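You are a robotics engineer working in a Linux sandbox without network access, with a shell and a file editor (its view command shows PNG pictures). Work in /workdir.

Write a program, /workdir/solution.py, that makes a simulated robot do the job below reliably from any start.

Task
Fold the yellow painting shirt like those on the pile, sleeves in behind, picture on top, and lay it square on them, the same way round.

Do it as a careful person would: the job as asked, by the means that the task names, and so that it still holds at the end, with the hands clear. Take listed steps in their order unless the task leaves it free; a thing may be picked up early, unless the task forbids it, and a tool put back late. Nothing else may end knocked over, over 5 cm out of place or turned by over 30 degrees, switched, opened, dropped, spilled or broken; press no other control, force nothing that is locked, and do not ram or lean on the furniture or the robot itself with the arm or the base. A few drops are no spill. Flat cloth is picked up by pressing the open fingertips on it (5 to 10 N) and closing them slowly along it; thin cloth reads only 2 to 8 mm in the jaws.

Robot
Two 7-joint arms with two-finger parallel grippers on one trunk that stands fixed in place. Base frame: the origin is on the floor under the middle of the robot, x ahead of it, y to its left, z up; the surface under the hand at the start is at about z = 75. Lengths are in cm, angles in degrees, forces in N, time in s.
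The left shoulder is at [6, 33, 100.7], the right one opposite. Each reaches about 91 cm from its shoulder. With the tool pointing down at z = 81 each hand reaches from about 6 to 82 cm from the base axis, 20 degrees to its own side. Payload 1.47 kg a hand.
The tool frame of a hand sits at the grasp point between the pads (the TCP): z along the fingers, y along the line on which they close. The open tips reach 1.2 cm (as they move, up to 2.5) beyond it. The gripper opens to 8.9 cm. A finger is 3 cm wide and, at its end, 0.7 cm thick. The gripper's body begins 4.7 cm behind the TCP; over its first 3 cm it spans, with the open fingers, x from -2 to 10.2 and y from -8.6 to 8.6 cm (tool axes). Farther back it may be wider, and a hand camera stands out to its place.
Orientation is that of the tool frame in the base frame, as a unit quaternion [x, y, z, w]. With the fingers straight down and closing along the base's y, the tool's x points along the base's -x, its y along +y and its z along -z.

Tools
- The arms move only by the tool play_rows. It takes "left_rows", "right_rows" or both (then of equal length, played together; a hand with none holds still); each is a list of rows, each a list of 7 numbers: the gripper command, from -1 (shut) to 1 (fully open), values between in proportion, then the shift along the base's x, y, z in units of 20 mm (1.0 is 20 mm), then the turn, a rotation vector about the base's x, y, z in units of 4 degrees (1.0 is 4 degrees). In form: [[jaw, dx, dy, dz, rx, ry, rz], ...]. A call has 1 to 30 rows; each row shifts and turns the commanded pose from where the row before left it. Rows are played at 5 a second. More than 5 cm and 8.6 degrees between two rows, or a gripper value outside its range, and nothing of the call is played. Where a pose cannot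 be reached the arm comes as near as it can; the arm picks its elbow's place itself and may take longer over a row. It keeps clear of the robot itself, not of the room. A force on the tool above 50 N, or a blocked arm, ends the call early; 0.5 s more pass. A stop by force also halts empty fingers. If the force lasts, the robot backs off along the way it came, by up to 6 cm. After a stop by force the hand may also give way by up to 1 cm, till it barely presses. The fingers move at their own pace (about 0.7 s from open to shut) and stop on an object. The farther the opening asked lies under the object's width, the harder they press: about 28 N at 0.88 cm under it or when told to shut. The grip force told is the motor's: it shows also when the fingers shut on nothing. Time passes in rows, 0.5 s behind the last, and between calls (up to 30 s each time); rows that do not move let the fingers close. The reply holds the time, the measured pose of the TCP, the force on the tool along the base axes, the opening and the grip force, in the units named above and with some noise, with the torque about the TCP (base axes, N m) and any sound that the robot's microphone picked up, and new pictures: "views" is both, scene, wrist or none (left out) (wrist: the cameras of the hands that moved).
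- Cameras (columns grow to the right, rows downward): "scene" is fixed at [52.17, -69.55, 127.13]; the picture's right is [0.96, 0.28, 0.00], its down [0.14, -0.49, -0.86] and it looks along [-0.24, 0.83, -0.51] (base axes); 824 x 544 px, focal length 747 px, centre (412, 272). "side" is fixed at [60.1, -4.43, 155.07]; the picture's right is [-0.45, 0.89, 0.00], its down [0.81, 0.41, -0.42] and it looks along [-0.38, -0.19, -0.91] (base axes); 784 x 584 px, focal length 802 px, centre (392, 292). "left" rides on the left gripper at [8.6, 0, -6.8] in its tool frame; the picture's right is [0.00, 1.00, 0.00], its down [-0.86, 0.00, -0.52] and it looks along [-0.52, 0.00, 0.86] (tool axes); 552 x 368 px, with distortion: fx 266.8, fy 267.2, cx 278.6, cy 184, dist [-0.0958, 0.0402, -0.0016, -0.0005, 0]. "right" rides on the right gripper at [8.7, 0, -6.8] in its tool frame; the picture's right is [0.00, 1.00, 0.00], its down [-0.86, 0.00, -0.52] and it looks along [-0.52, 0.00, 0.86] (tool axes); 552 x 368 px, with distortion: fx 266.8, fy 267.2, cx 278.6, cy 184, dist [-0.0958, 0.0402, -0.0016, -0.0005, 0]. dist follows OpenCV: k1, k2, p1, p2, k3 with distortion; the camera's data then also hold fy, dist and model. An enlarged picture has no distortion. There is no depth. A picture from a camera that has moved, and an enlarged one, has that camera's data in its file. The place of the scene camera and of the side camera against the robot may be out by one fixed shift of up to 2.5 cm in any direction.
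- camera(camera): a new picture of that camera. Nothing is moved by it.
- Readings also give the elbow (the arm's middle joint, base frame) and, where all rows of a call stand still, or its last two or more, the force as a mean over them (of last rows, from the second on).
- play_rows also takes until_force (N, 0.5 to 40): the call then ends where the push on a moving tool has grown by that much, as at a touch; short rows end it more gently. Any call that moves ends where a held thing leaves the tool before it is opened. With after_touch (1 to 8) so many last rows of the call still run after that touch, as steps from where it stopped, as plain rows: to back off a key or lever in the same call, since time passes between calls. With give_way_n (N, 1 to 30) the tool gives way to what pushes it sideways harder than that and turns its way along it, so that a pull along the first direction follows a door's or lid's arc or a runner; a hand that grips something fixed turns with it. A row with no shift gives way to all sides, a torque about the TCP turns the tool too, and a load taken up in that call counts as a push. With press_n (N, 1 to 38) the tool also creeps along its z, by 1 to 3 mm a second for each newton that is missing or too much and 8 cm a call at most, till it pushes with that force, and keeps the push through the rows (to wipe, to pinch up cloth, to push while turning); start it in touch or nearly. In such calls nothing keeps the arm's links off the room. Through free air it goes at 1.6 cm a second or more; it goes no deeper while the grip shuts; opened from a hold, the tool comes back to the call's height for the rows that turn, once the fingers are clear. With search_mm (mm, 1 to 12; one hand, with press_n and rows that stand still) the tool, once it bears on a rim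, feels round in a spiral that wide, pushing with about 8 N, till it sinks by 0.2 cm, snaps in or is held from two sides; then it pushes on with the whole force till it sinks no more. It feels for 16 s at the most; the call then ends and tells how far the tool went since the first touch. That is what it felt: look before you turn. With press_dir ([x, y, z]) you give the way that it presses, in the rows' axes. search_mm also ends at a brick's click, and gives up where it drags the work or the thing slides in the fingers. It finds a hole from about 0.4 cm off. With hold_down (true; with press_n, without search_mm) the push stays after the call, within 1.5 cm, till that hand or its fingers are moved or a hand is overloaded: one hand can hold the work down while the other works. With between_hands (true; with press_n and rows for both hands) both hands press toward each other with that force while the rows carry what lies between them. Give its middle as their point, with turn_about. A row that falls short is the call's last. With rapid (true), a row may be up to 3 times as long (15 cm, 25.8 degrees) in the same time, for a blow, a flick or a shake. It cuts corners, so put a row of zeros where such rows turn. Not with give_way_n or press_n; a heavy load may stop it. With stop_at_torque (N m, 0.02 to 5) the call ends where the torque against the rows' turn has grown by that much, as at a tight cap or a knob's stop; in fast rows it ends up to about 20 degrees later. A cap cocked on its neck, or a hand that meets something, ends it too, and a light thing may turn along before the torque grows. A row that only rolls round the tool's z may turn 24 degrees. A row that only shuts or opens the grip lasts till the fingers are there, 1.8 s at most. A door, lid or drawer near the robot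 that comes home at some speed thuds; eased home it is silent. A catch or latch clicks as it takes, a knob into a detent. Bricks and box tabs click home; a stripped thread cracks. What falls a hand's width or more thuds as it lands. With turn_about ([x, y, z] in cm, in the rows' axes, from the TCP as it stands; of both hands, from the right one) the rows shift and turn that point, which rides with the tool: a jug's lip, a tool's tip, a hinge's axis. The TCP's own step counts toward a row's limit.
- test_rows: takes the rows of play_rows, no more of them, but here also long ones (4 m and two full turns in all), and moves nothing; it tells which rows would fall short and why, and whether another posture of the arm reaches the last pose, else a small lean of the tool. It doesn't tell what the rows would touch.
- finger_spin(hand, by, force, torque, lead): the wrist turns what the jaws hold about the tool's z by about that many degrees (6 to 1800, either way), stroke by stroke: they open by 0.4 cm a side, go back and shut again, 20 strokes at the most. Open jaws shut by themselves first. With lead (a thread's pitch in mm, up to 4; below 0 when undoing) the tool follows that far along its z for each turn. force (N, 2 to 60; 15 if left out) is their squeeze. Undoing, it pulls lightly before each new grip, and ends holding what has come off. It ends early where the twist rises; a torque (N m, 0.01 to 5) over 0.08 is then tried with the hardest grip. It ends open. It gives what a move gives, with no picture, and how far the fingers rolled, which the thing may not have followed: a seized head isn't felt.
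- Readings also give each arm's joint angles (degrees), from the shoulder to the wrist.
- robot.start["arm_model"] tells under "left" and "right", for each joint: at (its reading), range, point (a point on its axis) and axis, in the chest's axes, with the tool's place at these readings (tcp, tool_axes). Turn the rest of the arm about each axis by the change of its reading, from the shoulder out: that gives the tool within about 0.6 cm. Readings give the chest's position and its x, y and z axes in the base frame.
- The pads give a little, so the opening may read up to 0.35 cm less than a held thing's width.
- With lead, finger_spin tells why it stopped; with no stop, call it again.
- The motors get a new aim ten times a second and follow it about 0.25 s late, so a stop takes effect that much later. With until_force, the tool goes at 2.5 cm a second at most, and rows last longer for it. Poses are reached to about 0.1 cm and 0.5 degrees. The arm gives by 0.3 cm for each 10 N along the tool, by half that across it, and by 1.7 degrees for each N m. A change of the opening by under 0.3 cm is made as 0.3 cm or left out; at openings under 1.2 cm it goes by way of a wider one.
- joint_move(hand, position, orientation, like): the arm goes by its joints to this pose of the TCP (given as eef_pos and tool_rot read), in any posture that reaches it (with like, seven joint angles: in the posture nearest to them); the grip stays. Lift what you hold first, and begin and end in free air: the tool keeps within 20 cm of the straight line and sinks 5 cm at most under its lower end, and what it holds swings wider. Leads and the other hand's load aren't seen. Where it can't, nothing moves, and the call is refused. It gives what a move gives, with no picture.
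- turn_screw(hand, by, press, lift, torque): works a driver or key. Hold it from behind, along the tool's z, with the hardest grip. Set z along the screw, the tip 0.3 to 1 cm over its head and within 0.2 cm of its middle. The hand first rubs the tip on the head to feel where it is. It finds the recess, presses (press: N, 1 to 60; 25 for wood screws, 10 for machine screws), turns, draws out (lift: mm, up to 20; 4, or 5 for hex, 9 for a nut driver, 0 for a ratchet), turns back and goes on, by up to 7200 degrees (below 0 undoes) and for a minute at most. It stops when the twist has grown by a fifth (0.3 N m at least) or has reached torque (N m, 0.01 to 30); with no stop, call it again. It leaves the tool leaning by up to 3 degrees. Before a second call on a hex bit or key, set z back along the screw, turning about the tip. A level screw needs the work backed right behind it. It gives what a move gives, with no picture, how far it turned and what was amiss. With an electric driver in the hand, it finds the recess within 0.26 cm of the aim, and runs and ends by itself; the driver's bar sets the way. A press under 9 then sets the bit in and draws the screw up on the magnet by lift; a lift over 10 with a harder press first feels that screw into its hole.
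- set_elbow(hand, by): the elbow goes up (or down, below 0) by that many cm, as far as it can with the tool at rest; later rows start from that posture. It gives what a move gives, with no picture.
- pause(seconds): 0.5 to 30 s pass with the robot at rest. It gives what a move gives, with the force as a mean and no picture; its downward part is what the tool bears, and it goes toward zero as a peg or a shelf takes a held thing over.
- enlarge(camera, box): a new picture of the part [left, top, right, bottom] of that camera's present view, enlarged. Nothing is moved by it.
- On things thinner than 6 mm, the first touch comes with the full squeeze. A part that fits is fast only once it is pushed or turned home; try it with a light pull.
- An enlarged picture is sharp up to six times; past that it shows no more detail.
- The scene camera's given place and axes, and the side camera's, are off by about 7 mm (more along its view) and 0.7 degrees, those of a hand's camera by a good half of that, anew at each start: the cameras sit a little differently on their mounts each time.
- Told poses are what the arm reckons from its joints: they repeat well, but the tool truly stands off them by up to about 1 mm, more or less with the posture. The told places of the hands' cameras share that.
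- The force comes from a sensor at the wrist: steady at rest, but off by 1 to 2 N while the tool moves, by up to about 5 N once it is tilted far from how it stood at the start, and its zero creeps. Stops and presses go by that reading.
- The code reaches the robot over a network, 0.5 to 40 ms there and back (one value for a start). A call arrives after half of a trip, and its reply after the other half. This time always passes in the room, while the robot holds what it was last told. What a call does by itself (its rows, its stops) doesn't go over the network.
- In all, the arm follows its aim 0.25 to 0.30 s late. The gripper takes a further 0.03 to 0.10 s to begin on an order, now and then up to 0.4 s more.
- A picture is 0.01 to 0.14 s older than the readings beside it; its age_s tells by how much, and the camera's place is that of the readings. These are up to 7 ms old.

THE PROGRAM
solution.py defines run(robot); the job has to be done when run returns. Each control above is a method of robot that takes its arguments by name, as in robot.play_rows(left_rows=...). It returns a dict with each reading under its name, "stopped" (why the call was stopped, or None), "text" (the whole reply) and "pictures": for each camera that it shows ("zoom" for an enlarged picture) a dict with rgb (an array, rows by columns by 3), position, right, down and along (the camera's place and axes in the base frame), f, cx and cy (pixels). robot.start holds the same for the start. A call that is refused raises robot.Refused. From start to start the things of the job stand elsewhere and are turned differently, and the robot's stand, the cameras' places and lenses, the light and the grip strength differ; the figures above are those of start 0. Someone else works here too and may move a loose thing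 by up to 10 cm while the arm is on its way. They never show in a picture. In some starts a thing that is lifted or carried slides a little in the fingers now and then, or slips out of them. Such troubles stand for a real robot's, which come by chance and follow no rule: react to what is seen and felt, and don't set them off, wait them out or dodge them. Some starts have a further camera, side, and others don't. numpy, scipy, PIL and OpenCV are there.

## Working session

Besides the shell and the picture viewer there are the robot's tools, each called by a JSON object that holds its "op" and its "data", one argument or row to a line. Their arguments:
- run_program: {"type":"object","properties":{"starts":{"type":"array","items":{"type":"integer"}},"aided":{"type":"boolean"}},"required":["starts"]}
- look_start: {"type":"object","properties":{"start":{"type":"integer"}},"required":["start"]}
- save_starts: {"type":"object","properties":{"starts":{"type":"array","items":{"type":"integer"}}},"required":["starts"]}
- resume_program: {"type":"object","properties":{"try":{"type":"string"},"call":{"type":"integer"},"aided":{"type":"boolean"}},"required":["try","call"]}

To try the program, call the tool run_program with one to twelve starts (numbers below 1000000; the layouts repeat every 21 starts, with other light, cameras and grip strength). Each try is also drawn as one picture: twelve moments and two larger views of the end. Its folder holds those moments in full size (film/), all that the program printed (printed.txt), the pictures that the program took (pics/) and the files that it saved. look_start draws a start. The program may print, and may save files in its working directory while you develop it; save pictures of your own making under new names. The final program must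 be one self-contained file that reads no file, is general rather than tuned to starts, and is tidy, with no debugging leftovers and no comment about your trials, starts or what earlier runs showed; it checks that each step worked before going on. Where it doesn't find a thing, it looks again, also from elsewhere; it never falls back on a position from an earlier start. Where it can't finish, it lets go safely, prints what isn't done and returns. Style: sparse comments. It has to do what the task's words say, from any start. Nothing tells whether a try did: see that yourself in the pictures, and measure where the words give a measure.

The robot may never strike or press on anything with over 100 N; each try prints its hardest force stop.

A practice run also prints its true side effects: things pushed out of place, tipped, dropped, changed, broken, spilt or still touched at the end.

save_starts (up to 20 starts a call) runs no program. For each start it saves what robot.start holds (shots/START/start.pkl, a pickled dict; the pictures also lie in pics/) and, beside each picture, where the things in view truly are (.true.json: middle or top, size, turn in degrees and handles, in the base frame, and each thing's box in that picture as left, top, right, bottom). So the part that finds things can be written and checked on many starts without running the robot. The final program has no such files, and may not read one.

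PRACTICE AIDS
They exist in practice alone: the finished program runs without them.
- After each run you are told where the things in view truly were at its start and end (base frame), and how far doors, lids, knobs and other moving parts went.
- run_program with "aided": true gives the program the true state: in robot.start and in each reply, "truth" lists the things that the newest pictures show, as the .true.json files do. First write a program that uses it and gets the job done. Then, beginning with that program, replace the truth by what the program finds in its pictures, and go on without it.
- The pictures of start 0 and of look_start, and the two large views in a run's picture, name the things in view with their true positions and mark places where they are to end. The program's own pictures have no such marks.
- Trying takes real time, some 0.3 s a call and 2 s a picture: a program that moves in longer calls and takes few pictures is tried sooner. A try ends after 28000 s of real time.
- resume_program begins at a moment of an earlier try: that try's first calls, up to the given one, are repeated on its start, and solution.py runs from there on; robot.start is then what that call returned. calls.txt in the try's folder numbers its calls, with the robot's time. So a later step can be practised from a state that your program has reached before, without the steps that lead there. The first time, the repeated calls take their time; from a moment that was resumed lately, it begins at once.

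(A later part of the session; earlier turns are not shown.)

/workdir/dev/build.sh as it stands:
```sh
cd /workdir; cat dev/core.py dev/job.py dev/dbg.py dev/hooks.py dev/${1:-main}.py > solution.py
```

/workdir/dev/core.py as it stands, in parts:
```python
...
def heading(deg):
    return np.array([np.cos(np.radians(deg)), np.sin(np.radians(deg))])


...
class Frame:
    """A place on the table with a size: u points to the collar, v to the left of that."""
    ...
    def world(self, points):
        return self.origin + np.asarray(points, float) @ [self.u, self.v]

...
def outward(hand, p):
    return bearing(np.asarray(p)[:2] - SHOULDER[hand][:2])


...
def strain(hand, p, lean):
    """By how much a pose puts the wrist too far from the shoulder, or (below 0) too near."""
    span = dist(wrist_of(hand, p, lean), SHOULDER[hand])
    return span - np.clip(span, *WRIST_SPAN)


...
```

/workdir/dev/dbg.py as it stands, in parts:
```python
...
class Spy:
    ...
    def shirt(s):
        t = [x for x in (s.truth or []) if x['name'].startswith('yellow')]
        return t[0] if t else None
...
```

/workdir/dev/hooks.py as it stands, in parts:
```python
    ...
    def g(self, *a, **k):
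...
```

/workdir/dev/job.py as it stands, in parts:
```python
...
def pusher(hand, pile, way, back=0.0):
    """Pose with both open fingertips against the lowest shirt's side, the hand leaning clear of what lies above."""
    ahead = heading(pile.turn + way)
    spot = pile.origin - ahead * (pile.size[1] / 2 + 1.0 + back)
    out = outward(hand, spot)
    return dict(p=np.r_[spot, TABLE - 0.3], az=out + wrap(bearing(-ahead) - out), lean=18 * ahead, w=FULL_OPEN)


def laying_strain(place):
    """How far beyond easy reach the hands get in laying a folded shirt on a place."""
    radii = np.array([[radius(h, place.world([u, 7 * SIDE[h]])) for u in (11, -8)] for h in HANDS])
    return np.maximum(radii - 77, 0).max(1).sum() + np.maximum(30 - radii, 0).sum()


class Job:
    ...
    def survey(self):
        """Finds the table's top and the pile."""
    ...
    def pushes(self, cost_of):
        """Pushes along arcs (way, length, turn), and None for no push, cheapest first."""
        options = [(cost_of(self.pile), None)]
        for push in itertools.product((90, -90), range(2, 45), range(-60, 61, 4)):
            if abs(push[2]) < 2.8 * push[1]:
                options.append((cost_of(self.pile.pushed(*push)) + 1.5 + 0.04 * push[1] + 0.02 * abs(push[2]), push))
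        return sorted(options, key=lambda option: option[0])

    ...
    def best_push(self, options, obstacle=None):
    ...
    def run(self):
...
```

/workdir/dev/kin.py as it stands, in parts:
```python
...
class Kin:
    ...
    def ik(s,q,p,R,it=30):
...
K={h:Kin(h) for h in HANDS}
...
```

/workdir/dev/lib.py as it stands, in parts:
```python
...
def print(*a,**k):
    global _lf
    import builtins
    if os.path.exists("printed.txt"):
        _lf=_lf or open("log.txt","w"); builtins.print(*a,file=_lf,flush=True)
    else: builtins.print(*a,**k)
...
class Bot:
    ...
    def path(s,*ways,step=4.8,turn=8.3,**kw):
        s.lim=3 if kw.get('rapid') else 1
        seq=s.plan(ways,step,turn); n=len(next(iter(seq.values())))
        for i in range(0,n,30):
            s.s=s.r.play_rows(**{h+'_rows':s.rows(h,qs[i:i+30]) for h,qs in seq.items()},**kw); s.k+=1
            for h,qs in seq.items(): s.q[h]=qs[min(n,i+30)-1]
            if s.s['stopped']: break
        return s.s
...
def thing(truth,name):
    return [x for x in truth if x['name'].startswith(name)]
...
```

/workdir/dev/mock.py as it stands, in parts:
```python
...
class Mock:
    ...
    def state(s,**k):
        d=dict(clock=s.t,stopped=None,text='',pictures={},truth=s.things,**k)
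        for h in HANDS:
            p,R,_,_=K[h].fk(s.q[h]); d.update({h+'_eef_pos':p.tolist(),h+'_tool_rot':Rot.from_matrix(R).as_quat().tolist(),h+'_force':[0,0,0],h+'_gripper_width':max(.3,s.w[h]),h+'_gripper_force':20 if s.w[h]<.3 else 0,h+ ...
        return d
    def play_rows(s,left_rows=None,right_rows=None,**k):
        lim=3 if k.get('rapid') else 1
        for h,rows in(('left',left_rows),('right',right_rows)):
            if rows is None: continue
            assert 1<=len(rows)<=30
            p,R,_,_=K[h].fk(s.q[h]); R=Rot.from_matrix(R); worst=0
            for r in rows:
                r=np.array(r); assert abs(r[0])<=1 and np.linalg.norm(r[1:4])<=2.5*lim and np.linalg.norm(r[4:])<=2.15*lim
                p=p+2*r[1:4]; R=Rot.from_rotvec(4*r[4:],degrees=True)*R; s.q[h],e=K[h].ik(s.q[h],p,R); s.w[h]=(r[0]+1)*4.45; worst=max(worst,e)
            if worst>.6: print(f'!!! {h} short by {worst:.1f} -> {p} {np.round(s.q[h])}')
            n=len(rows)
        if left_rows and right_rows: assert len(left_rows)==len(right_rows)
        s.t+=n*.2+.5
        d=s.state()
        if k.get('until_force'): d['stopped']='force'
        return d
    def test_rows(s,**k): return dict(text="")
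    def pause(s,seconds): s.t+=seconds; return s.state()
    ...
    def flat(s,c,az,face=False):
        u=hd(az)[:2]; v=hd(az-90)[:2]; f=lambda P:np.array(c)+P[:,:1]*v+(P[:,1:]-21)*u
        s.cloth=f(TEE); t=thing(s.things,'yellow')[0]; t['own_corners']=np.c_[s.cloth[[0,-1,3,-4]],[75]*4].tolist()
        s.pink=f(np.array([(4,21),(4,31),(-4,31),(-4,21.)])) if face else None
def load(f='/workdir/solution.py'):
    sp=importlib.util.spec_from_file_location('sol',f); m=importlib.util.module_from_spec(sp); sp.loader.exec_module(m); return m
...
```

```bash
cd /workdir; python3 - <<'E'
import re
s=open('dev/mock.py').read()
s=s.replace("""                p=p+2*r[1:4]; R=""","""                if k.get('until_force') and p[2]+2*r[3]<79.2+2.45 and np.linalg.norm(p[:2]-s.pile['centre'][:2])<6:
                    p[2]=79.2+2.45; s.q[h],e=K[h].ik(s.q[h],p,R); return dict(s.state(),stopped='force')
                p=p+2*r[1:4]; R=""")
s=s.replace("""        if k.get('until_force'): d['stopped']='force'
""","")
s=s.replace("""    def test_rows(s""","""    def joint_move(s,hand,position,orientation,like):
        s.q[hand],e=K[hand].ik(like,np.array(position),Rot.from_quat(orientation),80); s.t+=3
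        if e>.5: print('!!! joint move fails')
        return s.state()
    def test_rows(s""")
open('dev/mock.py','w').write(s)
E
cat > dev/mock2.py <<'E'
import sys,os; sys.path.insert(0,'/workdir/dev')
from mock import *
m=load(); J=m.Job; R=[None]
def after(name,g):
    f=getattr(J,name)
    def h(self,*a,**k):
        r=f(self,*a,**k); g(self,R[0],*a); return r
    setattr(J,name,h)
def rect(F,a,b,w): return F.world([(a,w),(b,w),(b,-w),(a,-w)])
def ho(j,r,*a): r.flat(j.where,np.random.uniform(-180,180),np.random.rand()<.5)
after('hang_out',ho)
def lay(j,r,end,facing,width,length,drop=None):
    r.flat(end-21*m.heading(facing),facing+180,False if abs(facing)<1 else True)
after('lay',lay)
cnt=[0]
def fi(j,r,shirt,*a):
    cnt[0]+=1
    if cnt[0]%4==0: r.cloth=rect(shirt,0,42.5,9.5)
after('fold_in',fi)
def fc(j,r,shirt,o):
    F=m.Frame(j.where+3*shirt.u,shirt.turn+180); r.cloth=rect(F,-11,11,9.5); r.pink=rect(F,-10,0,4)
after('fold_collar_over',fc)
def tr(j,r,folded,F,level): r.cloth=rect(F,-11,11,9.5); r.pink=rect(F,-10,0,4)
after('transfer',tr)
fp=J.find_pile
def find_pile(self,spot,extra=0.):
    if self.pile is not None: R[0].pile=dict(centre=[*self.pile.origin,79.2],yaw=self.pile.turn-90)
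    return fp(self,spot,extra)
J.find_pile=find_pile
for n in map(int,sys.argv[1:]):
    os.makedirs(f'/tmp/mock/0_start{n}',exist_ok=True); os.chdir(f'/tmp/mock/0_start{n}'); print('=====',n); R[0]=Mock(n); cnt[0]=0; np.random.seed(n)
    t=thing(R[0].things,'yellow')[0]; t.setdefault('neck',[0,0,0]); t.setdefault('own_corners',[[0,0,0]]*4)
    m.run(R[0])
E
sh dev/build.sh; time python3 dev/mock2.py 8 2>&1 | cut -c1-260
```

```text
===== 8
>> survey call 0 ()
#1 fly t=2.9(+2.9,12r) R=0 |l [ 49.9  28.6 133.8] e=0.1 F[0 0 0] w=8.9 J[8,-2,-3,60,0,104,0] |r [ 49.9 -28.7 133.9] e=0.1 F[0 0 0] w=8.9 J[-2,-2,7,59,0,104,0] 
>> find_pile call 3 ([ 48. -56.],0.0)
#4 fly t=4.4(+1.5,5r) R=0 |l [ 38.   45.  111.4] e=0.0 F[0 0 0] w=8.9 J[-7,-26,-10,117,-4,89,4] |r [ 42.7 -53.1 111.8] e=0.0 F[0 0 0] w=8.9 J[-19,-26,-8,123,-5,65,4] 
LOOK v01_Pstart call 5 corners=[[29.6,-13.5,78.1],[44.0,-21.1,75.7],[46.0,-0.1,75.8],[29.7,-1.0,75.5]] top_z=82.3 own_corners=[[39.9,-10.1,75.1],[39.1,-3.4,75.1],[38.5,0.8,75.5],[41.7,-18.1,75.1]] lies_open=0.24 neck=[43.1,1.8,75.1]
>> feel_height call 5 (F([ 48.7 -54.3],-6,[23.  18.9]))
#6 fly t=5.7(+1.3,4r) R=0 |r [ 48.7 -54.3  86.4] e=0.0 F[0 0 0] w=1.4999999999999998 J[-21,9,-5,124,1,47,-1] 
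#7 feel_height t=5.7(+0.0,8r) R=0 |r [ 48.7 -54.3  81.7] e=3.2 F[0 0 0] w=1.4999999999999998 J[-23,14,-3,126,1,40,-1] STOP force
#8 feel_height t=6.6(+0.9,2r) R=0 |r [ 48.7 -54.3  89.7] e=0.0 F[0 0 0] w=1.4999999999999998 J[-24,6,-3,122,0,52,0] 
<< feel_height 79.2 F([ 48.7 -54.3],-6,[23.  18.9]) [([48.8, -54.3, 78.1], -6.0), ([49.8, -54.6, 76.0], -9.0)]
<< find_pile True F([ 48.7 -54.3],-6,[22.9 18.8]) [([48.8, -54.3, 78.1], -6.0), ([49.8, -54.6, 76.0], -9.0)]
<< table (18.0,83.0,27.0)
>> make_room call 8 ()
>> spread call 8 ()
#9 fly t=8.9(+2.3,9r) R=0 |l [ 38.   45.  111.4] e=0.0 F[0 0 0] w=8.9 J[-7,-26,-10,117,-4,89,4] |r [ 32.8 -12.7 127.8] e=0.0 F[0 0 0] w=8.9 J[10,-31,14,97,11,96,-11] 
LOOK v02_make_room call 10 corners=[[29.6,-13.5,78.1],[44.0,-21.1,75.7],[46.0,-0.1,75.8],[29.7,-1.0,75.5]] top_z=82.3 own_corners=[[39.9,-10.1,75.1],[39.1,-3.4,75.1],[38.5,0.8,75.5],[41.7,-18.1,75.1]] lies_open=0.24 neck=[43.1,1.8,75.1]
HEM F([ 44.6 -16. ],176,[0. 0.]) 4.00 area 260 pink 0 flat False
>> hang_out call 10 (..)
>> pinch call 10 ((0.2,{right:{p:[ 42.2 -18.   75. ],az:21.1,lean:[0. 0.]}},{right:([ 42.2 -18. ],[-0.4  0.9])}))
#11 fly t=10.8(+1.9,7r) R=1 |l [ 38.   45.  111.4] e=0.0 F[0 0 0] w=8.9 J[-7,-26,-10,117,-4,89,4] |r [ 43.1 -20.3  84.4] e=0.0 F[0 0 0] w=5.0 J[13,-3,6,143,1,40,-3] 
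#12 pinch t=11.9(+1.1,3r) R=1 |r [ 43.1 -20.3  78.1] e=0.0 F[0 0 0] w=5.0 J[15,7,4,145,-1,28,-2] 
#13 pinch t=14.0(+2.1,8r) R=1 |r [ 42.2 -18.   78.1] e=0.0 F[0 0 0] w=0.3 J[19,7,4,145,-1,28,2] 
>> trail call 13 (right,False)
#14 haul t=17.3(+3.3,14r) R=1 |r [ 43.2   5.8 133.2] e=0.0 F[0 0 0] w=0.3 J[42,10,5,51,-1,94,26] 
#15 haul t=20.8(+3.5,15r) R=1 |r [ 43.3 -28.2  79.7] e=0.0 F[0 0 0] w=0.3 J[79,-10,-73,158,58,10,-72] 
#16 release t=22.5(+1.7,6r) R=1 |r [ 43.3 -31.5  89.3] e=0.0 F[0 0 0] w=2.6 J[26,-26,-33,158,16,28,-40] 
#17 fly t=24.6(+2.1,8r) R=1 |l [ 39.9  -3.9 127.8] e=0.0 F[0 0 0] w=8.9 J[29,1,18,69,0,92,0] |r [ 38.  -45.  111.4] e=0.0 F[0 0 0] w=2.6 J[-11,-26,-7,117,-3,88,3] 
LOOK v03_trail call 18 corners=[[29.6,-13.5,78.1],[44.0,-21.1,75.7],[46.0,-0.1,75.8],[29.7,-1.0,75.5]] top_z=82.3 own_corners=[[39.9,-10.1,75.1],[39.1,-3.4,75.1],[38.5,0.8,75.5],[41.7,-18.1,75.1]] lies_open=0.24 neck=[43.1,1.8,75.1]
>> pinch call 18 ((0.8,{left:{p:[43.3 -2.3 75. ],az:-38.2,lean:[ 0. -0.]}},{left:([43.3 -2.3],[-0.6 -0.8])}))
#19 fly t=26.5(+1.9,7r) R=1 |l [44.9 -0.4 84.4] e=0.0 F[0 0 0] w=5.0 J[37,17,4,117,-2,46,4] |r [ 38.  -45.  111.4] e=0.0 F[0 0 0] w=2.6 J[-11,-26,-7,117,-3,88,3] 
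#20 pinch t=27.6(+1.1,3r) R=1 |l [44.9 -0.4 78.1] e=0.0 F[0 0 0] w=5.0 J[38,24,2,119,-2,37,4] 
#21 pinch t=29.7(+2.1,8r) R=1 |l [43.3 -2.3 78.1] e=0.0 F[0 0 0] w=0.3 J[42,24,2,118,-1,37,6] 
>> trail call 21 (left,True)
#22 haul t=33.0(+3.3,14r) R=1 |l [ 43.  -22.  132.8] e=0.0 F[0 0 0] w=0.3 J[55,17,1,55,-1,64,18] 
#23 haul t=36.3(+3.3,14r) R=1 |l [43.  25.  98.8] e=0.0 F[0 0 0] w=0.3 J[40,-46,-42,159,12,31,-46] 
#24 fly t=38.0(+1.7,6r) R=1 |r [ 38.9 -11.7 127.8] e=0.0 F[0 0 0] w=8.9 J[14,-21,13,90,7,92,-5] 
LOOK v04_trail call 25 corners=[[29.6,-13.5,78.1],[44.0,-21.1,75.7],[46.0,-0.1,75.8],[29.7,-1.0,75.5]] top_z=82.3 own_corners=[[39.9,-10.1,75.1],[39.1,-3.4,75.1],[38.5,0.8,75.5],[41.7,-18.1,75.1]] lies_open=0.24 neck=[43.1,1.8,75.1]
>> pinch call 25 ((0.6,{right:{p:[ 42.5 -18.1  75. ],az:26.2,lean:[0. 0.]}},{right:([ 42.5 -18.1],[-0.4  0.9])}))
#26 fly t=39.9(+1.9,7r) R=1 |r [ 43.6 -20.3  84.4] e=0.0 F[0 0 0] w=5.0 J[16,-2,2,142,0,40,-8] 
#27 pinch t=41.0(+1.1,3r) R=1 |r [ 43.6 -20.3  78.1] e=0.0 F[0 0 0] w=5.0 J[17,7,2,144,0,29,-7] 
#28 pinch t=43.1(+2.1,8r) R=1 |r [ 42.5 -18.1  78.1] e=0.0 F[0 0 0] w=0.3 J[20,7,2,145,-1,28,-4] 
>> lay call 28 ([65.  -8.4],0,46.7,34,37)
#29 haul t=46.0(+2.9,12r) R=1 |l [ 27.   15.  119.4] e=0.0 F[0 0 0] w=0.3 J[23,-33,10,108,6,105,33] |r [ 27.  -31.7 119.4] e=0.0 F[0 0 0] w=0.3 J[10,-44,-3,114,-2,109,7] 
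#30 haul t=49.5(+3.5,15r) R=1 |l [65.  15.  78.7] e=0.0 F[0 0 0] w=0.3 J[18,40,-1,90,1,50,17] |r [ 65.  -31.7  78.7] e=0.0 F[0 0 0] w=0.3 J[2,36,-1,98,1,46,1] 
#31 release t=51.2(+1.7,6r) R=1 |l [65.  18.3 88.3] e=0.0 F[0 0 0] w=2.6 J[14,31,-1,89,0,61,14] |r [ 65.  -35.   88.3] e=0.0 F[0 0 0] w=2.6 J[-1,27,-1,94,0,59,-2] 
#32 fly t=53.3(+2.1,8r) R=1 |l [ 38.   45.  111.4] e=0.0 F[0 0 0] w=2.6 J[-7,-26,-10,117,-4,89,4] |r [ 42.7 -11.5 127.8] e=0.0 F[0 0 0] w=8.9 J[17,-15,10,85,3,91,-3] 
LOOK v05_trail call 33 corners=[[29.6,-13.5,78.1],[44.0,-21.1,75.7],[46.0,-0.1,75.8],[29.7,-1.0,75.5]] top_z=82.3 own_corners=[[44.755601759853434,-34.27125933270287,75.0],[22.295588119197927,-12.904280433907447,75.0],[73.659486263267,-16.220900316513507,75.0]
HEM F([ 33.6 -23.7],46,[0. 0.]) 0.22 area 1388 pink 81 flat True
    ((15.7,15.7,15.5,15.5,15.7,23.9,42.0,40.8),(15.3,15.4,15.4,15.3,15.3,23.7,41.9,40.6))
>> lay_by_hem call 33 (F([ 33.6 -23.7],46,[0. 0.]),..,True)
>> pinch call 33 ((0.1,{left:{p:[ 25.9 -13.3  75. ],az:46.5,lean:[0. 0.]},right:{p:[ 44.2 -30.5  75. ],az:46.5,lean:[0. 0.]}},{left:([ 25.9 -13.3],[ 0.7 -0.7]),right:([ 44.2 -30.5],[-0.7  0.7])}))
#34 fly t=55.8(+2.5,10r) R=1 |l [ 24.4 -11.9  84.4] e=0.0 F[0 0 0] w=4.2 J[36,15,33,123,-11,45,122] |r [ 45.8 -31.9  84.4] e=0.0 F[0 0 0] w=4.2 J[10,-2,-8,142,-1,40,-45] 
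#35 pinch t=56.9(+1.1,3r) R=1 |l [ 24.4 -11.9  78.1] e=0.0 F[0 0 0] w=4.2 J[50,21,18,125,-11,35,122] |r [ 45.8 -31.9  78.1] e=0.0 F[0 0 0] w=4.2 J[7,7,-5,144,1,29,-46] 
#36 pinch t=58.8(+1.9,7r) R=1 |l [ 25.9 -13.4  78.1] e=0.0 F[0 0 0] w=0.3 J[55,23,12,121,-8,37,119] |r [ 44.2 -30.5  78. ] e=0.0 F[0 0 0] w=0.3 J[7,5,-3,147,1,28,-43] 
>> lay call 36 ([68.5  0. ],0,25.6,42.0)
#37 haul t=62.3(+3.5,15r) R=1 |l [ 22.5  12.8 124.4] e=0.0 F[0 0 0] w=0.3 J[62,-30,-6,97,-3,113,55] |r [ 22.5 -12.8 124.4] e=0.0 F[0 0 0] w=0.3 J[14,-33,19,97,11,115,35] 
#38 haul t=66.2(+3.9,17r) R=1 |l [68.5 12.8 78.8] e=0.0 F[0 0 0] w=0.3 J[20,48,-3,76,3,56,16] |r [ 68.5 -12.8  78.7] e=0.0 F[0 0 0] w=0.3 J[18,48,0,76,0,56,18] 
#39 release t=67.9(+1.7,6r) R=1 |l [68.5 16.1 88.3] e=0.0 F[0 0 0] w=2.6 J[16,40,-2,75,1,66,15] |r [ 68.5 -16.1  88.3] e=0.0 F[0 0 0] w=2.6 J[15,40,0,75,0,66,15] 
#40 fly t=69.8(+1.9,7r) R=1 |l [ 42.7   3.8 127.8] e=0.0 F[0 0 0] w=8.9 J[30,-6,8,77,1,91,-1] |r [ 38.  -45.  111.4] e=0.0 F[0 0 0] w=2.6 J[-6,-26,-11,117,-5,89,5] 
LOOK v06_lay_by_hem call 41 corners=[[29.6,-13.5,78.1],[44.0,-21.1,75.7],[46.0,-0.1,75.8],[29.7,-1.0,75.5]] top_z=82.3 own_corners=[[68.5,15.499999999999998,75.0],[68.5,-15.500000000000002,75.0],[35.5,24.0,75.0],[35.5,-24.0,75.0]] lies_open=0.24 neck=[43.1,1.8
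#42 fly t=70.7(+0.9,2r) R=1 |l [ 39.6   6.  135.5] e=0.0 F[0 0 0] w=8.9 J[32,-5,6,61,1,102,0] |r [ 38.  -45.  111.4] e=0.0 F[0 0 0] w=2.6 J[-6,-26,-11,117,-5,89,5] 
LOOK v07_lay_by_hem call 43 corners=[[29.6,-13.5,78.1],[44.0,-21.1,75.7],[46.0,-0.1,75.8],[29.7,-1.0,75.5]] top_z=82.3 own_corners=[[68.5,15.499999999999998,75.0],[68.5,-15.500000000000002,75.0],[35.5,24.0,75.0],[35.5,-24.0,75.0]] lies_open=0.24 neck=[43.1,1.8
HEM F([68.4  0.1],180,[0. 0.]) 0.09 area 1390 pink 0 flat True
    ((15.7,15.7,15.7,15.7,15.7,23.9,41.9,40.5),(15.5,15.5,15.5,15.5,15.5,23.5,41.9,40.3))
>> fold_sides call 43 (F([68.4  0.1],180,[0. 0.]),..)
>> fold_in call 43 (F([68.4  0.1],180,[0. 0.]),[ 3.3 12.7],1,8.9,1.1)
>> pinch call 43 ((2.9,{right:{p:[ 65.1 -12.6  75. ],az:-0.0,lean:[ 0. -0.]}},{right:([ 65.1 -12.6],[0. 1.])}))
#44 fly t=72.6(+1.9,7r) R=2 |l [ 38.   45.  111.4] e=0.0 F[0 0 0] w=8.9 J[2,-27,-17,117,-7,89,7] |r [ 65.  -14.7  84.4] e=0.0 F[0 0 0] w=4.2 J[13,36,5,88,-4,57,19] 
#45 pinch t=73.7(+1.1,3r) R=2 |r [ 65.  -14.7  78.1] e=0.0 F[0 0 0] w=4.2 J[14,41,4,90,-3,49,19] 
#46 pinch t=75.6(+1.9,7r) R=2 |r [ 65.  -12.6  78.1] e=0.0 F[0 0 0] w=0.3 J[17,42,2,88,-2,50,20] 
#47 haul t=77.3(+1.7,6r) R=2 |r [65.  -4.9 78.5] e=0.0 F[0 0 0] w=0.3 J[24,48,2,77,-2,55,26] 
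#48 release t=79.0(+1.7,6r) R=2 |r [65.  -1.6 88.1] e=0.0 F[0 0 0] w=2.6 J[27,45,1,65,-1,69,28] 
>> fold_in call 48 (F([68.4  0.1],180,[0. 0.]),[  3.3 -12.5],-1,8.9,1.1)
>> pinch call 48 ((2.9,{left:{p:[65.1 12.6 75. ],az:-0.0,lean:[ 0. -0.]}},{left:([65.1 12.6],[-0. -1.])}))
#49 fly t=81.3(+2.3,9r) R=2 |l [65.1 14.7 84.5] e=0.0 F[0 0 0] w=4.2 J[15,36,3,88,-2,57,18] |r [ 38.  -45.  111.4] e=0.0 F[0 0 0] w=2.6 J[-2,-27,-14,117,-6,89,6] 
#50 pinch t=82.4(+1.1,3r) R=2 |l [65.  14.7 78.1] e=0.0 F[0 0 0] w=4.2 J[16,41,2,90,-2,49,18] 
#51 pinch t=84.3(+1.9,7r) R=2 |l [65.  12.6 78.1] e=0.0 F[0 0 0] w=0.3 J[18,42,1,88,-1,50,20] 
#52 haul t=86.0(+1.7,6r) R=2 |l [65.   5.4 78.5] e=0.0 F[0 0 0] w=0.3 J[24,47,1,78,-1,55,26] 
#53 release t=87.7(+1.7,6r) R=2 |l [65.   2.1 88.1] e=0.0 F[0 0 0] w=2.6 J[27,45,1,67,0,69,28] 
#54 fly t=89.4(+1.7,6r) R=2 |l [ 42.3   3.8 119.8] e=0.0 F[0 0 0] w=8.9 J[33,-14,5,99,2,77,-1] |r [ 38.  -45.  111.4] e=0.0 F[0 0 0] w=2.6 J[-2,-27,-14,117,-6,89,6] 
LOOK v08_fold_in call 55 corners=[[29.6,-13.5,78.1],[44.0,-21.1,75.7],[46.0,-0.1,75.8],[29.7,-1.0,75.5]] top_z=82.3 own_corners=[[68.5,15.499999999999998,75.0],[68.5,-15.500000000000002,75.0],[35.5,24.0,75.0],[35.5,-24.0,75.0]] lies_open=0.24 neck=[43.1,1.8,75
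#56 fly t=90.5(+1.1,3r) R=2 |l [ 39.3   6.3 135.5] e=0.0 F[0 0 0] w=8.9 J[35,-6,4,62,1,102,0] |r [ 38.  -45.  111.4] e=0.0 F[0 0 0] w=2.6 J[-2,-27,-14,117,-6,89,6] 
LOOK v09_fold_in call 57 corners=[[29.6,-13.5,78.1],[44.0,-21.1,75.7],[46.0,-0.1,75.8],[29.7,-1.0,75.5]] top_z=82.3 own_corners=[[68.5,15.499999999999998,75.0],[68.5,-15.500000000000002,75.0],[35.5,24.0,75.0],[35.5,-24.0,75.0]] lies_open=0.24 neck=[43.1,1.8,75
>> fold_in call 57 (F([68.4  0.1],180,[0. 0.]),[32.4 21. ],1,8.3,1.5)
>> pinch call 57 ((3.3,{right:{p:[ 36.  -20.9  75. ],az:-0.0,lean:[ 0. -0.]}},{right:([ 36.  -20.9],[0. 1.])}))
#58 fly t=92.4(+1.9,7r) R=2 |l [ 38.   45.  111.4] e=0.0 F[0 0 0] w=8.9 J[3,-27,-18,117,-8,89,8] |r [ 36.  -23.   84.4] e=0.0 F[0 0 0] w=4.2 J[12,-18,7,158,3,40,16] 
#59 pinch t=93.5(+1.1,3r) R=2 |r [ 36.  -23.   78.1] e=0.0 F[0 0 0] w=4.2 J[14,-6,5,160,1,25,18] 
#60 pinch t=95.4(+1.9,7r) R=2 |r [ 36.  -20.9  78.1] e=0.0 F[0 0 0] w=0.3 J[17,-4,5,159,1,25,21] 
#61 haul t=98.3(+2.9,12r) R=2 |r [33.5  4.6 79. ] e=0.0 F[0 0 0] w=0.3 J[47,16,7,129,-3,35,56] 
#62 release t=100.0(+1.7,6r) R=2 |r [33.5  7.9 88.5] e=0.0 F[0 0 0] w=2.6 J[52,10,4,119,-1,51,57] 
>> fold_in call 62 (F([68.4  0.1],180,[0. 0.]),[ 32.2 -20.5],-1,8.3,2.3)
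>> pinch call 62 ((3.3,{left:{p:[36.2 20.7 75. ],az:-0.0,lean:[ 0. -0.]}},{left:([36.2 20.7],[-0. -1.])}))
#63 fly t=102.3(+2.3,9r) R=2 |l [36.2 22.8 84.4] e=0.0 F[0 0 0] w=4.2 J[13,-18,6,157,3,40,17] |r [ 38.  -45.  111.4] e=0.0 F[0 0 0] w=2.6 J[13,-29,-24,117,-11,90,11] 
#64 pinch t=103.4(+1.1,3r) R=2 |l [36.2 22.8 78.1] e=0.0 F[0 0 0] w=4.2 J[15,-5,4,160,1,25,18] 
#65 pinch t=105.3(+1.9,7r) R=2 |l [36.2 20.7 78.1] e=0.0 F[0 0 0] w=0.3 J[18,-4,4,158,1,26,22] 
#66 haul t=108.2(+2.9,12r) R=2 |l [33.7 -3.9 79.8] e=0.0 F[0 0 0] w=0.3 J[46,14,7,130,-3,36,55] 
#67 release t=109.9(+1.7,6r) R=2 |l [33.7 -7.2 89.3] e=0.0 F[0 0 0] w=2.6 J[51,8,4,120,-1,52,56] 
#68 fly t=112.2(+2.3,9r) R=2 |l [ 38.   45.  111.4] e=0.0 F[0 0 0] w=2.6 J[12,-29,-24,117,-11,90,11] |r [ 42.3  -3.8 119.8] e=0.0 F[0 0 0] w=8.9 J[31,-14,6,99,2,77,-1] 
LOOK v10_fold_in call 69 corners=[[29.6,-13.5,78.1],[44.0,-21.1,75.7],[46.0,-0.1,75.8],[29.7,-1.0,75.5]] top_z=82.3 own_corners=[[68.5,15.499999999999998,75.0],[68.5,-15.500000000000002,75.0],[35.5,24.0,75.0],[35.5,-24.0,75.0]] lies_open=0.24 neck=[43.1,1.8,75
#70 fly t=114.1(+1.9,7r) R=2 |l [ 39.6   6.1 135.5] e=0.0 F[0 0 0] w=8.9 J[31,-5,7,61,1,102,-1] |r [ 38.  -45.  111.4] e=0.0 F[0 0 0] w=8.9 J[1,-27,-16,117,-7,89,7] 
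LOOK v11_fold_in call 71 corners=[[29.6,-13.5,78.1],[44.0,-21.1,75.7],[46.0,-0.1,75.8],[29.7,-1.0,75.5]] top_z=82.3 own_corners=[[68.5,15.499999999999998,75.0],[68.5,-15.500000000000002,75.0],[35.5,24.0,75.0],[35.5,-24.0,75.0]] lies_open=0.24 neck=[43.1,1.8,75
STRIP 2:-9.4/9.4 6:-9.4/9.4 10:-9.4/9.4 14:-9.4/9.4 18:-9.4/9.4 22:-9.4/9.4 26:-9.4/9.4 30:-9.4/9.4 34:-9.4/9.4 38:-9.4/9.4 u 0.1 42.5
>> fold_collar_over call 71 (F([68.4  0.1],180,[0. 0.]),..)
>> pinch call 71 ((46.1,{right:{p:[29.4 -7.2 75. ],az:-75.0,lean:[ 0. -0.]},left:{p:[29.3  7.1 75.2],az:75.0,lean:[-2.1 -7.7]}},{right:([29.4 -7.2],[ 1. -0.]),left:([29.4  7.4],[ 1. -0.])}))
#72 fly t=116.2(+2.1,8r) R=2 |l [27.2  8.  84.6] e=0.0 F[0 0 0] w=4.6 J[31,-19,16,159,20,37,106] |r [27.2 -7.8 84.5] e=0.0 F[0 0 0] w=4.6 J[17,-18,34,155,15,41,113] 
#73 pinch t=117.3(+1.1,3r) R=2 |l [27.2  8.  78.2] e=0.0 F[0 0 0] w=4.6 J[41,-5,8,161,21,21,105] |r [27.2 -7.8 78. ] e=0.0 F[0 0 0] w=4.6 J[27,-4,23,158,3,26,123] 
#74 pinch t=119.4(+2.1,8r) R=2 |l [29.4  7.4 78.2] e=0.0 F[0 0 0] w=0.3 J[43,-2,3,157,19,22,104] |r [29.4 -7.2 78. ] e=0.0 F[0 0 0] w=0.3 J[33,0,15,154,0,26,123] 
#75 haul t=120.5(+1.1,3r) R=2 |l [29.4  7.5 80.7] e=0.0 F[0 0 0] w=0.3 J[43,-7,2,157,16,27,107] |r [29.3 -7.2 80.5] e=0.0 F[0 0 0] w=0.3 J[37,-5,12,154,2,32,121] 
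#76 haul t=124.4(+3.9,17r) R=2 |l [69.7  7.7 79.8] e=0.0 F[0 0 0] w=0.3 J[18,54,2,64,7,61,91] |r [69.6 -7.2 79.8] e=0.0 F[0 0 0] w=0.3 J[23,55,-1,62,1,63,97] 
#77 release t=126.3(+1.9,7r) R=2 |l [74.2  7.8 89.4] e=0.0 F[0 0 0] w=2.6 J[16,51,4,56,6,63,91] |r [74.  -7.4 89.4] e=0.0 F[0 0 0] w=2.6 J[21,50,0,57,0,62,96] 
>> find_folded call 77 (0.0)
#78 fly t=128.6(+2.3,9r) R=2 |l [ 55.    3.3 111.8] e=0.0 F[0 0 0] w=8.9 J[22,4,10,93,-1,65,1] |r [ 38.  -45.  111.4] e=0.0 F[0 0 0] w=2.6 J[-4,-26,-12,117,-5,89,5] 
LOOK v12_fold_collar_over call 79 corners=[[29.6,-13.5,78.1],[44.0,-21.1,75.7],[46.0,-0.1,75.8],[29.7,-1.0,75.5]] top_z=82.3 own_corners=[[68.5,15.499999999999998,75.0],[68.5,-15.500000000000002,75.0],[35.5,24.0,75.0],[35.5,-24.0,75.0]] lies_open=0.24 neck=[43
<< find_folded F([57.3  0.1],0,[21.2 18.4]) F([ 48.7 -54.3],-6,[22.9 18.8]) [([48.8, -54.3, 78.1], -6.0), ([49.8, -54.6, 76.0], -9.0)]
>> fetch_pile call 79 (F([57.3  0.1],0,[21.2 18.4]))
>> find_pile call 79 ([ 48.7 -54.3],0.0)
#80 fly t=130.5(+1.9,7r) R=3 |l [ 38.   45.  111.4] e=0.0 F[0 0 0] w=8.9 J[-3,-26,-13,117,-6,89,5] |r [ 43.2 -51.6 111.9] e=0.0 F[0 0 0] w=8.9 J[-13,-27,-10,123,-6,65,5] 
LOOK v13_Pfold_collar_over call 81 corners=[[29.6,-13.5,78.1],[44.0,-21.1,75.7],[46.0,-0.1,75.8],[29.7,-1.0,75.5]] top_z=82.3 own_corners=[[68.5,15.499999999999998,75.0],[68.5,-15.500000000000002,75.0],[35.5,24.0,75.0],[35.5,-24.0,75.0]] lies_open=0.24 neck=[4
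<< find_pile True F([ 48.7 -54.3],-6,[23.1 18.9]) [([48.8, -54.3, 78.1], -6.0), ([49.8, -54.6, 76.0], -9.0)]
>> push call 81 ((90,20,20))
#82 fly t=132.0(+1.5,5r) R=3 |r [ 47.2 -68.5  93. ] e=0.0 F[0 0 0] w=8.9 J[-36,26,-13,89,19,79,42] 
#83 push t=133.1(+1.1,3r) R=3 |r [ 47.2 -68.5  83. ] e=0.0 F[0 0 0] w=8.9 J[-42,32,-4,96,18,66,40] 
#84 push t=134.8(+1.7,6r) R=3 |r [ 47.2 -68.4  77. ] e=0.0 F[0 0 0] w=8.9 J[-46,37,1,97,16,58,40] 
#85 push t=139.5(+4.7,21r) R=3 |r [ 50.7 -48.3  91. ] e=0.0 F[0 0 0] w=8.9 J[-33,13,8,110,13,69,45] 
>> find_pile call 85 ([ 47.3 -34.5],0.0)
#86 fly t=141.2(+1.7,6r) R=3 |l [ 38.   45.  111.4] e=0.0 F[0 0 0] w=8.9 J[-3,-26,-13,117,-6,89,5] |r [ 41.2 -34.3 111.8] e=0.0 F[0 0 0] w=8.9 J[-12,-39,7,131,6,70,-5] 
LOOK v14_Ppush call 87 corners=[[29.6,-13.5,78.1],[44.0,-21.1,75.7],[46.0,-0.1,75.8],[29.7,-1.0,75.5]] top_z=82.3 own_corners=[[68.5,15.499999999999998,75.0],[68.5,-15.500000000000002,75.0],[35.5,24.0,75.0],[35.5,-24.0,75.0]] lies_open=0.24 neck=[43.1,1.8,75.1
<< find_pile True F([ 47.3 -34.5],14,[23. 19.]) [([48.8, -54.3, 78.1], -6.0), ([49.8, -54.6, 76.0], -9.0)]
>> find_folded call 87 (0.0)
#88 fly t=143.1(+1.9,7r) R=3 |l [ 52.1   3.4 111.8] e=0.0 F[0 0 0] w=8.9 J[22,-1,10,99,0,64,0] |r [ 38.  -45.  111.4] e=0.0 F[0 0 0] w=8.9 J[-19,-26,-1,117,-1,88,0] 
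LOOK v15_push call 89 corners=[[29.6,-13.5,78.1],[44.0,-21.1,75.7],[46.0,-0.1,75.8],[29.7,-1.0,75.5]] top_z=82.3 own_corners=[[68.5,15.499999999999998,75.0],[68.5,-15.500000000000002,75.0],[35.5,24.0,75.0],[35.5,-24.0,75.0]] lies_open=0.24 neck=[43.1,1.8,75.1]
<< find_folded F([57.3  0.1],0,[21.2 18.4]) F([ 47.3 -34.5],14,[23. 19.]) [([48.8, -54.3, 78.1], -6.0), ([49.8, -54.6, 76.0], -9.0)]
>> transfer call 89 (F([57.3  0.1],0,[21.2 18.4]),F([ 47.3 -34.5],14,[23. 19.]),79.2)
>> pinch call 89 ((32.6,{left:{p:[50.7  6.7 75.2],az:90.0,lean:[-0. -8.]},right:{p:[50.7 -6.8 75. ],az:-90.0,lean:[ 0. -0.]}},{left:([50.7  7. ],[1. 0.]),right:([50.7 -6.8],[1. 0.])}))
#90 fly t=145.2(+2.1,8r) R=3 |l [47.9  7.1 84.6] e=0.0 F[0 0 0] w=5.6 J[28,11,2,125,10,40,112] |r [47.9 -6.8 84.4] e=0.0 F[0 0 0] w=5.6 J[9,15,24,121,-9,45,128] 
#91 pinch t=146.3(+1.1,3r) R=3 |l [47.9  7.1 78.2] e=0.0 F[0 0 0] w=5.6 J[27,19,3,127,12,30,110] |r [47.9 -6.8 78.1] e=0.0 F[0 0 0] w=5.6 J[19,22,13,123,-8,36,128] 
#92 pinch t=148.6(+2.3,9r) R=3 |l [50.7  7.1 78.2] e=0.0 F[0 0 0] w=0.3 J[24,23,4,121,10,32,110] |r [50.7 -6.8 78.1] e=0.0 F[0 0 0] w=0.3 J[23,25,7,117,-5,38,124] 
#93 haul t=151.3(+2.7,11r) R=3 |l [ 59.7   7.1 101.8] e=0.0 F[0 0 0] w=0.3 J[21,21,2,82,7,74,112] |r [ 59.7  -6.8 101.9] e=0.0 F[0 0 0] w=0.3 J[26,25,1,76,0,80,116] 
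#94 haul t=154.0(+2.7,11r) R=3 |l [ 56.8 -24.  101.6] e=0.0 F[0 0 0] w=0.3 J[46,44,2,55,3,56,150] |r [ 60.7 -38.3 101.9] e=0.0 F[0 0 0] w=0.3 J[-2,14,-4,91,1,75,70] 
#95 haul t=157.3(+3.3,14r) R=3 |l [ 39.1 -29.1  83.3] e=0.0 F[0 0 0] w=0.3 J[60,49,2,69,1,55,165] |r [ 42.6 -42.8  83.4] e=0.0 F[0 0 0] w=0.3 J[-11,-4,-4,146,-1,38,61] 
#96 release t=159.4(+2.1,8r) R=3 |l [ 33.5 -30.5  92.9] e=0.0 F[0 0 0] w=2.6 J[65,41,1,66,1,65,170] |r [ 36.9 -44.2  93. ] e=0.0 F[0 0 0] w=2.6 J[-17,-25,-3,148,-2,58,57] 
>> find_pile call 96 ([ 47.3 -34.5],2.0)
#97 fly t=162.3(+2.9,12r) R=3 |l [ 38.   45.  111.4] e=0.0 F[0 0 0] w=2.6 J[28,-33,-34,116,-18,92,18] |r [ 41.2 -34.3 111.9] e=0.0 F[0 0 0] w=8.9 J[2,-39,-3,132,-2,69,2] 
LOOK v16_Ptransfer call 98 corners=[[29.6,-13.5,78.1],[44.0,-21.1,75.7],[46.0,-0.1,75.8],[29.7,-1.0,75.5]] top_z=82.3 own_corners=[[68.5,15.499999999999998,75.0],[68.5,-15.500000000000002,75.0],[35.5,24.0,75.0],[35.5,-24.0,75.0]] lies_open=0.24 neck=[43.1,1.8,
<< find_pile True F([ 47.3 -34.6],14,[21.8 18.1]) [([48.8, -54.3, 78.1], -6.0), ([49.8, -54.6, 76.0], -9.0)]
>> return_pile call 98 (2.0)
>> push call 98 ((-90,20,-20),2.0)
#99 fly t=164.2(+1.9,7r) R=3 |r [ 43.9 -21.2  93. ] e=0.0 F[0 0 0] w=8.9 J[21,-9,5,133,-19,61,-68] 
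#100 push t=165.3(+1.1,3r) R=3 |r [ 43.9 -21.2  83. ] e=0.0 F[0 0 0] w=8.9 J[22,2,3,140,-26,45,-60] 
#101 push t=167.0(+1.7,6r) R=3 |r [ 43.9 -21.2  77. ] e=0.0 F[0 0 0] w=8.9 J[24,11,-1,140,-31,36,-54] 
#102 push t=171.7(+4.7,21r) R=3 |r [ 50.1 -40.7  91. ] e=0.0 F[0 0 0] w=8.9 J[7,1,-9,127,-22,56,-73] 
>> find_pile call 102 ([ 48.7 -54.4],2.0)
#103 fly t=173.8(+2.1,8r) R=3 |l [ 38.   45.  111.4] e=0.0 F[0 0 0] w=2.6 J[28,-33,-34,116,-18,92,18] |r [ 43.2 -51.7 111.8] e=0.0 F[0 0 0] w=8.9 J[-21,-26,-4,123,-2,65,2] 
LOOK v17_Ppush call 104 corners=[[29.6,-13.5,78.1],[44.0,-21.1,75.7],[46.0,-0.1,75.8],[29.7,-1.0,75.5]] top_z=82.3 own_corners=[[68.5,15.499999999999998,75.0],[68.5,-15.500000000000002,75.0],[35.5,24.0,75.0],[35.5,-24.0,75.0]] lies_open=0.24 neck=[43.1,1.8,75.
#105 fly t=174.9(+1.1,3r) R=3 |l [ 38.   45.  111.4] e=0.0 F[0 0 0] w=2.6 J[28,-33,-34,116,-18,92,18] |r [ 43.2 -51.7 125.8] e=0.0 F[0 0 0] w=8.9 J[-23,-18,-3,92,-1,88,1] 
LOOK v18_Ppush call 106 corners=[[29.6,-13.5,78.1],[44.0,-21.1,75.7],[46.0,-0.1,75.8],[29.7,-1.0,75.5]] top_z=82.3 own_corners=[[68.5,15.499999999999998,75.0],[68.5,-15.500000000000002,75.0],[35.5,24.0,75.0],[35.5,-24.0,75.0]] lies_open=0.24 neck=[43.1,1.8,75.
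<< find_pile False F([ 48.7 -54.4],-6,[21.8 18.1]) [([48.8, -54.3, 78.1], -6.0), ([49.8, -54.6, 76.0], -9.0)]
#107 fly t=176.0(+1.1,3r) R=4 |l [ 38.   45.  111.4] e=0.0 F[0 0 0] w=2.6 J[28,-33,-34,116,-18,92,18] |r [ 38.  -45.  111.4] e=0.0 F[0 0 0] w=8.9 J[-21,-26,0,117,0,88,-1] 
real	0m3.932s
user	0m3.954s
sys	0m0.208s
```

```bash
cd /workdir; python3 dev/mock2.py $(seq 0 20) 2>&1 | grep -E "=====|!!|>> push|>> transfer|Trace|Error|Not done|EXC|<< table" | cut -c1-170
```

```text
===== 0
<< table (20.0,85.0,21.0)
>> push call 83 ((90,16,12))
>> transfer call 91 (F([57.4 -5.3],0,[21.2 18.4]),F([ 35.5 -42.1],7,[23.1 19. ]),79.2)
>> push call 100 ((-90,16,-12),2.0)
===== 1
<< table (19.0,84.0,26.0)
>> push call 83 (None)
>> transfer call 83 (F([57.3  0.1],0,[21.2 18.4]),F([ 37.5 -41.9],21,[22.8 19.1]),79.2)
===== 2
<< table (34.0,87.8,16.0)
>> push call 83 ((90,17,16))
>> transfer call 91 (F([ 59.9 -10.1],0,[21.2 18.4]),F([ 48.6 -35.5],24,[22.9 19.1]),79.2)
>> push call 100 ((-90,17,-16),2.0)
===== 3
<< table (34.0,85.6,55.0)
>> push call 8 ((-90,7,-16))
>> push call 87 ((90,6,4))
>> transfer call 95 (F([59.9 20.3],0,[21.2 18.4]),F([69.8 -6.4],22,[22.8 19.1]),79.2)
>> push call 104 (None,2.0)
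>> push call 104 (None,2.0)
>> push call 104 (None,2.0)
===== 4
<< table (30.0,87.8,19.0)
>> push call 91 ((90,20,4))
>> transfer call 99 (F([59.9 -7.3],0,[21.2 18.4]),F([ 43.6 -36.7],11,[23.1 19.2]),79.2)
>> push call 108 ((-90,20,-4),2.0)
===== 5
<< table (23.0,86.8,27.0)
>> push call 83 ((90,12,0))
>> transfer call 91 (F([57.3  0.1],0,[21.2 18.4]),F([ 39.  -40.7],14,[22.9 18.9]),79.2)
>> push call 100 ((-90,12,0),2.0)
>> push call 106 ((-90,5,0),2.0)
>> push call 112 ((-90,5,0),2.0)
===== 6
<< table (30.0,87.2,26.0)
>> push call 81 ((90,21,32))
>> transfer call 89 (F([59.9  0.1],0,[21.2 18.4]),F([ 56.7 -28.1],22,[23.  19.1]),79.2)
>> push call 98 ((-90,21,-32),2.0)
===== 7
<< table (30.0,86.0,36.0)
>> push call 83 (None)
>> transfer call 83 (F([60.1  2.9],0,[21.4 18.4]),F([ 45.1 -34.8],7,[22.8 19.1]),79.2)
===== 8
<< table (18.0,83.0,27.0)
>> push call 81 ((90,20,20))
>> transfer call 89 (F([57.3  0.1],0,[21.2 18.4]),F([ 47.3 -34.5],14,[23. 19.]),79.2)
>> push call 98 ((-90,20,-20),2.0)
===== 9
<< table (18.0,83.2,38.0)
>> push call 81 ((90,9,4))
>> transfer call 89 (F([57.1  0.9],0,[21.2 18.4]),F([ 46.2 -29. ],-8,[23.  19.1]),79.2)
>> push call 98 ((-90,9,-4),2.0)
>> push call 104 ((-90,4,0),2.0)
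>> push call 110 ((-90,4,0),2.0)
===== 10
<< table (36.0,86.0,58.0)
>> push call 8 ((-90,16,20))
>> push call 77 (None)
>> transfer call 77 (F([60.4 12.9],-12,[21.4 18.5]),F([ 49.4 -28.5],-4,[23.1 19. ]),79.2)
>> push call 86 ((90,16,-20),2.0)
===== 11
<< table (28.0,85.0,49.0)
>> push call 81 ((90,10,24))
>> transfer call 89 (F([59.9 16.5],0,[21.2 18.2]),F([ 63.1 -12.8],8,[23. 19.]),79.2)
>> push call 98 ((-90,10,-24),2.0)
>> push call 104 ((-90,4,-8),2.0)
>> push call 110 (None,2.0)
===== 12
<< table (36.0,88.4,11.0)
>> push call 91 (None)
>> transfer call 91 (F([ 60.1 -15.3],0,[21.4 18.4]),F([ 60.4 -63.9],11,[23.  18.9]),79.2)
!!! left short by 16.3 -> [ 69.7 -52.9 100.3] [ 53.  78.  -0.  28.   0.   1. 154.]
!!! left short by 15.5 -> [ 51.5 -56.4  83.1] [ 63.  87.  -0.  28.   0.   2. 164.]
===== 13
<< table (35.0,87.0,26.0)
>> push call 89 ((90,14,0))
>> transfer call 97 (F([59.9 -0.1],0,[21.2 18.4]),F([ 55.2 -31.4],30,[22.9 18.9]),79.2)
>> push call 106 ((-90,14,0),2.0)
===== 14
<< table (40.0,86.2,36.0)
>> push call 8 ((-90,5,0))
>> push call 91 ((90,12,8))
>> transfer call 99 (F([59.9  0.5],0,[21.2 18.4]),F([ 60.1 -24.6],26,[22.9 19.1]),79.2)
>> push call 108 ((-90,7,-8),2.0)
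>> push call 114 ((-90,3,0),2.0)
>> push call 120 ((-90,3,0),2.0)
===== 15
<< table (30.0,86.8,30.0)
>> push call 89 ((90,10,0))
>> transfer call 97 (F([59.9 -0.1],0,[21.2 18.4]),F([ 51.6 -32.1],20,[22.9 19.2]),79.2)
>> push call 106 ((-90,10,0),2.0)
>> push call 112 ((-90,4,0),2.0)
>> push call 118 ((-90,4,0),2.0)
===== 16
<< table (35.0,88.6,11.0)
>> transfer call 89 (F([ 60.1 -15.3],0,[21.4 18.4]),F([50. -2.],0,[21.4 18.4]),75.0)
>> push call 96 ((90,41,60))
>> transfer call 105 (F([50. -2.],0,[21.2 18.4]),F([ 64.5 -24.2],33,[22.9 19.2]),79.2)
>> push call 114 ((-90,41,-60),2.0)
===== 17
<< table (27.0,86.6,31.0)
>> push call 81 ((90,9,4))
>> transfer call 89 (F([59.9  0.1],0,[21.2 18.4]),F([ 46.6 -34.6],11,[23.  19.1]),79.2)
>> push call 98 ((-90,9,-4),2.0)
>> push call 104 ((-90,4,0),2.0)
>> push call 110 ((-90,4,0),2.0)
===== 18
<< table (31.0,87.6,20.0)
>> push call 91 ((90,17,4))
>> transfer call 99 (F([59.9 -6.1],0,[21.2 18.4]),F([ 50.3 -28.3],2,[22.9 19. ]),79.2)
>> push call 108 ((-90,17,-4),2.0)
===== 19
<< table (20.0,85.0,25.0)
>> push call 89 (None)
>> transfer call 89 (F([57.6 -0.7],0,[21.2 18.4]),F([ 37.9 -39.9],4,[22.9 19. ]),79.2)
===== 20
<< table (20.0,85.0,41.0)
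>> push call 8 ((-90,5,0))
>> push call 97 (None)
>> transfer call 97 (F([57.3 11.3],0,[21.2 18.2]),F([ 48.9 -26.5],32,[22.9 19. ]),79.2)
>> push call 106 ((90,5,0),2.0)
```

```bash
cd /workdir; cat > /tmp/d12.py <<'E'
import sys; sys.path.insert(0,'/workdir/dev')
from mock import *
m=load(); os.chdir('/tmp/mock/0_start12')
m.log=lambda *a:None
r=m.Spy(Mock(12)); t=thing(r.r.things,'yellow')[0]
j=m.Job(r); j.survey(); j.home=j.pile
print(j.table.round(), j.pile.origin,j.pile.turn)
opts=j.pushes(lambda p:0.6*m.laying_strain(p))
for c,p in opts[:3]+opts[100:103]: print(c,p)
print([c for c,p in opts if p is None])
print(j.best_push(opts)); print(j.best_push(opts,m.Frame((60,-15.3),0,(21.4,18.4))))
for y in np.arange(j.left-13,j.left-45,-6):
    a=m.Frame([max(j.near+15,44),y],0,(21.4,18.4)); print(y,j.best_push(opts,a),m.laying_strain(a))
p=m.pusher('right',j.pile,90); print(p,m.strain('right',p['p'],p['lean']),m.outward('right',p['p']))
E
python3 /tmp/d12.py 2>&1 | tail -30
```

```text
 [ 37.  11.]
 [ 36.  10.]
 [ 36.   9.]
 [ 36. -83.]
 [ 36. -84.]
 [ 37. -84.]
 [ 37. -85.]
 [ 37. -85.]
 [ 39. -85.]
 [ 87. -85.]
 [ 88. -85.]
 [ 88. -84.]
 [ 88. -84.]
 [ 88. -83.]] [ 60.4 -63.9] 11.309937477111816
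2.98 (90, 37, 0)
2.9800000000000004 (90, 33, 8)
2.9800000000000004 (90, 35, 4)
3.46 (90, 43, 12)
3.4600000000000004 (90, 33, 32)
3.4600000000000004 (90, 35, 28)
[np.float64(18.941623928474247)]
(np.float64(18.941623928474247), None)
(np.float64(18.941623928474247), None)
-2.0 (np.float64(18.941623928474247), None) 0.0
-8.0 (np.float64(18.941623928474247), None) 0.0
-14.0 (np.float64(18.941623928474247), None) 0.0
-20.0 (np.float64(18.941623928474247), None) 0.0
-26.0 (np.float64(18.941623928474247), None) 0.0
-32.0 (np.float64(18.941623928474247), None) 3.6225774829854913
{'p': array([ 62.4, -74.2,  74.7]), 'az': -78.69006252288818, 'lean': array([-3.5, 17.7]), 'w': 8.9} 6.42270134436815 -36.15338151391362
```

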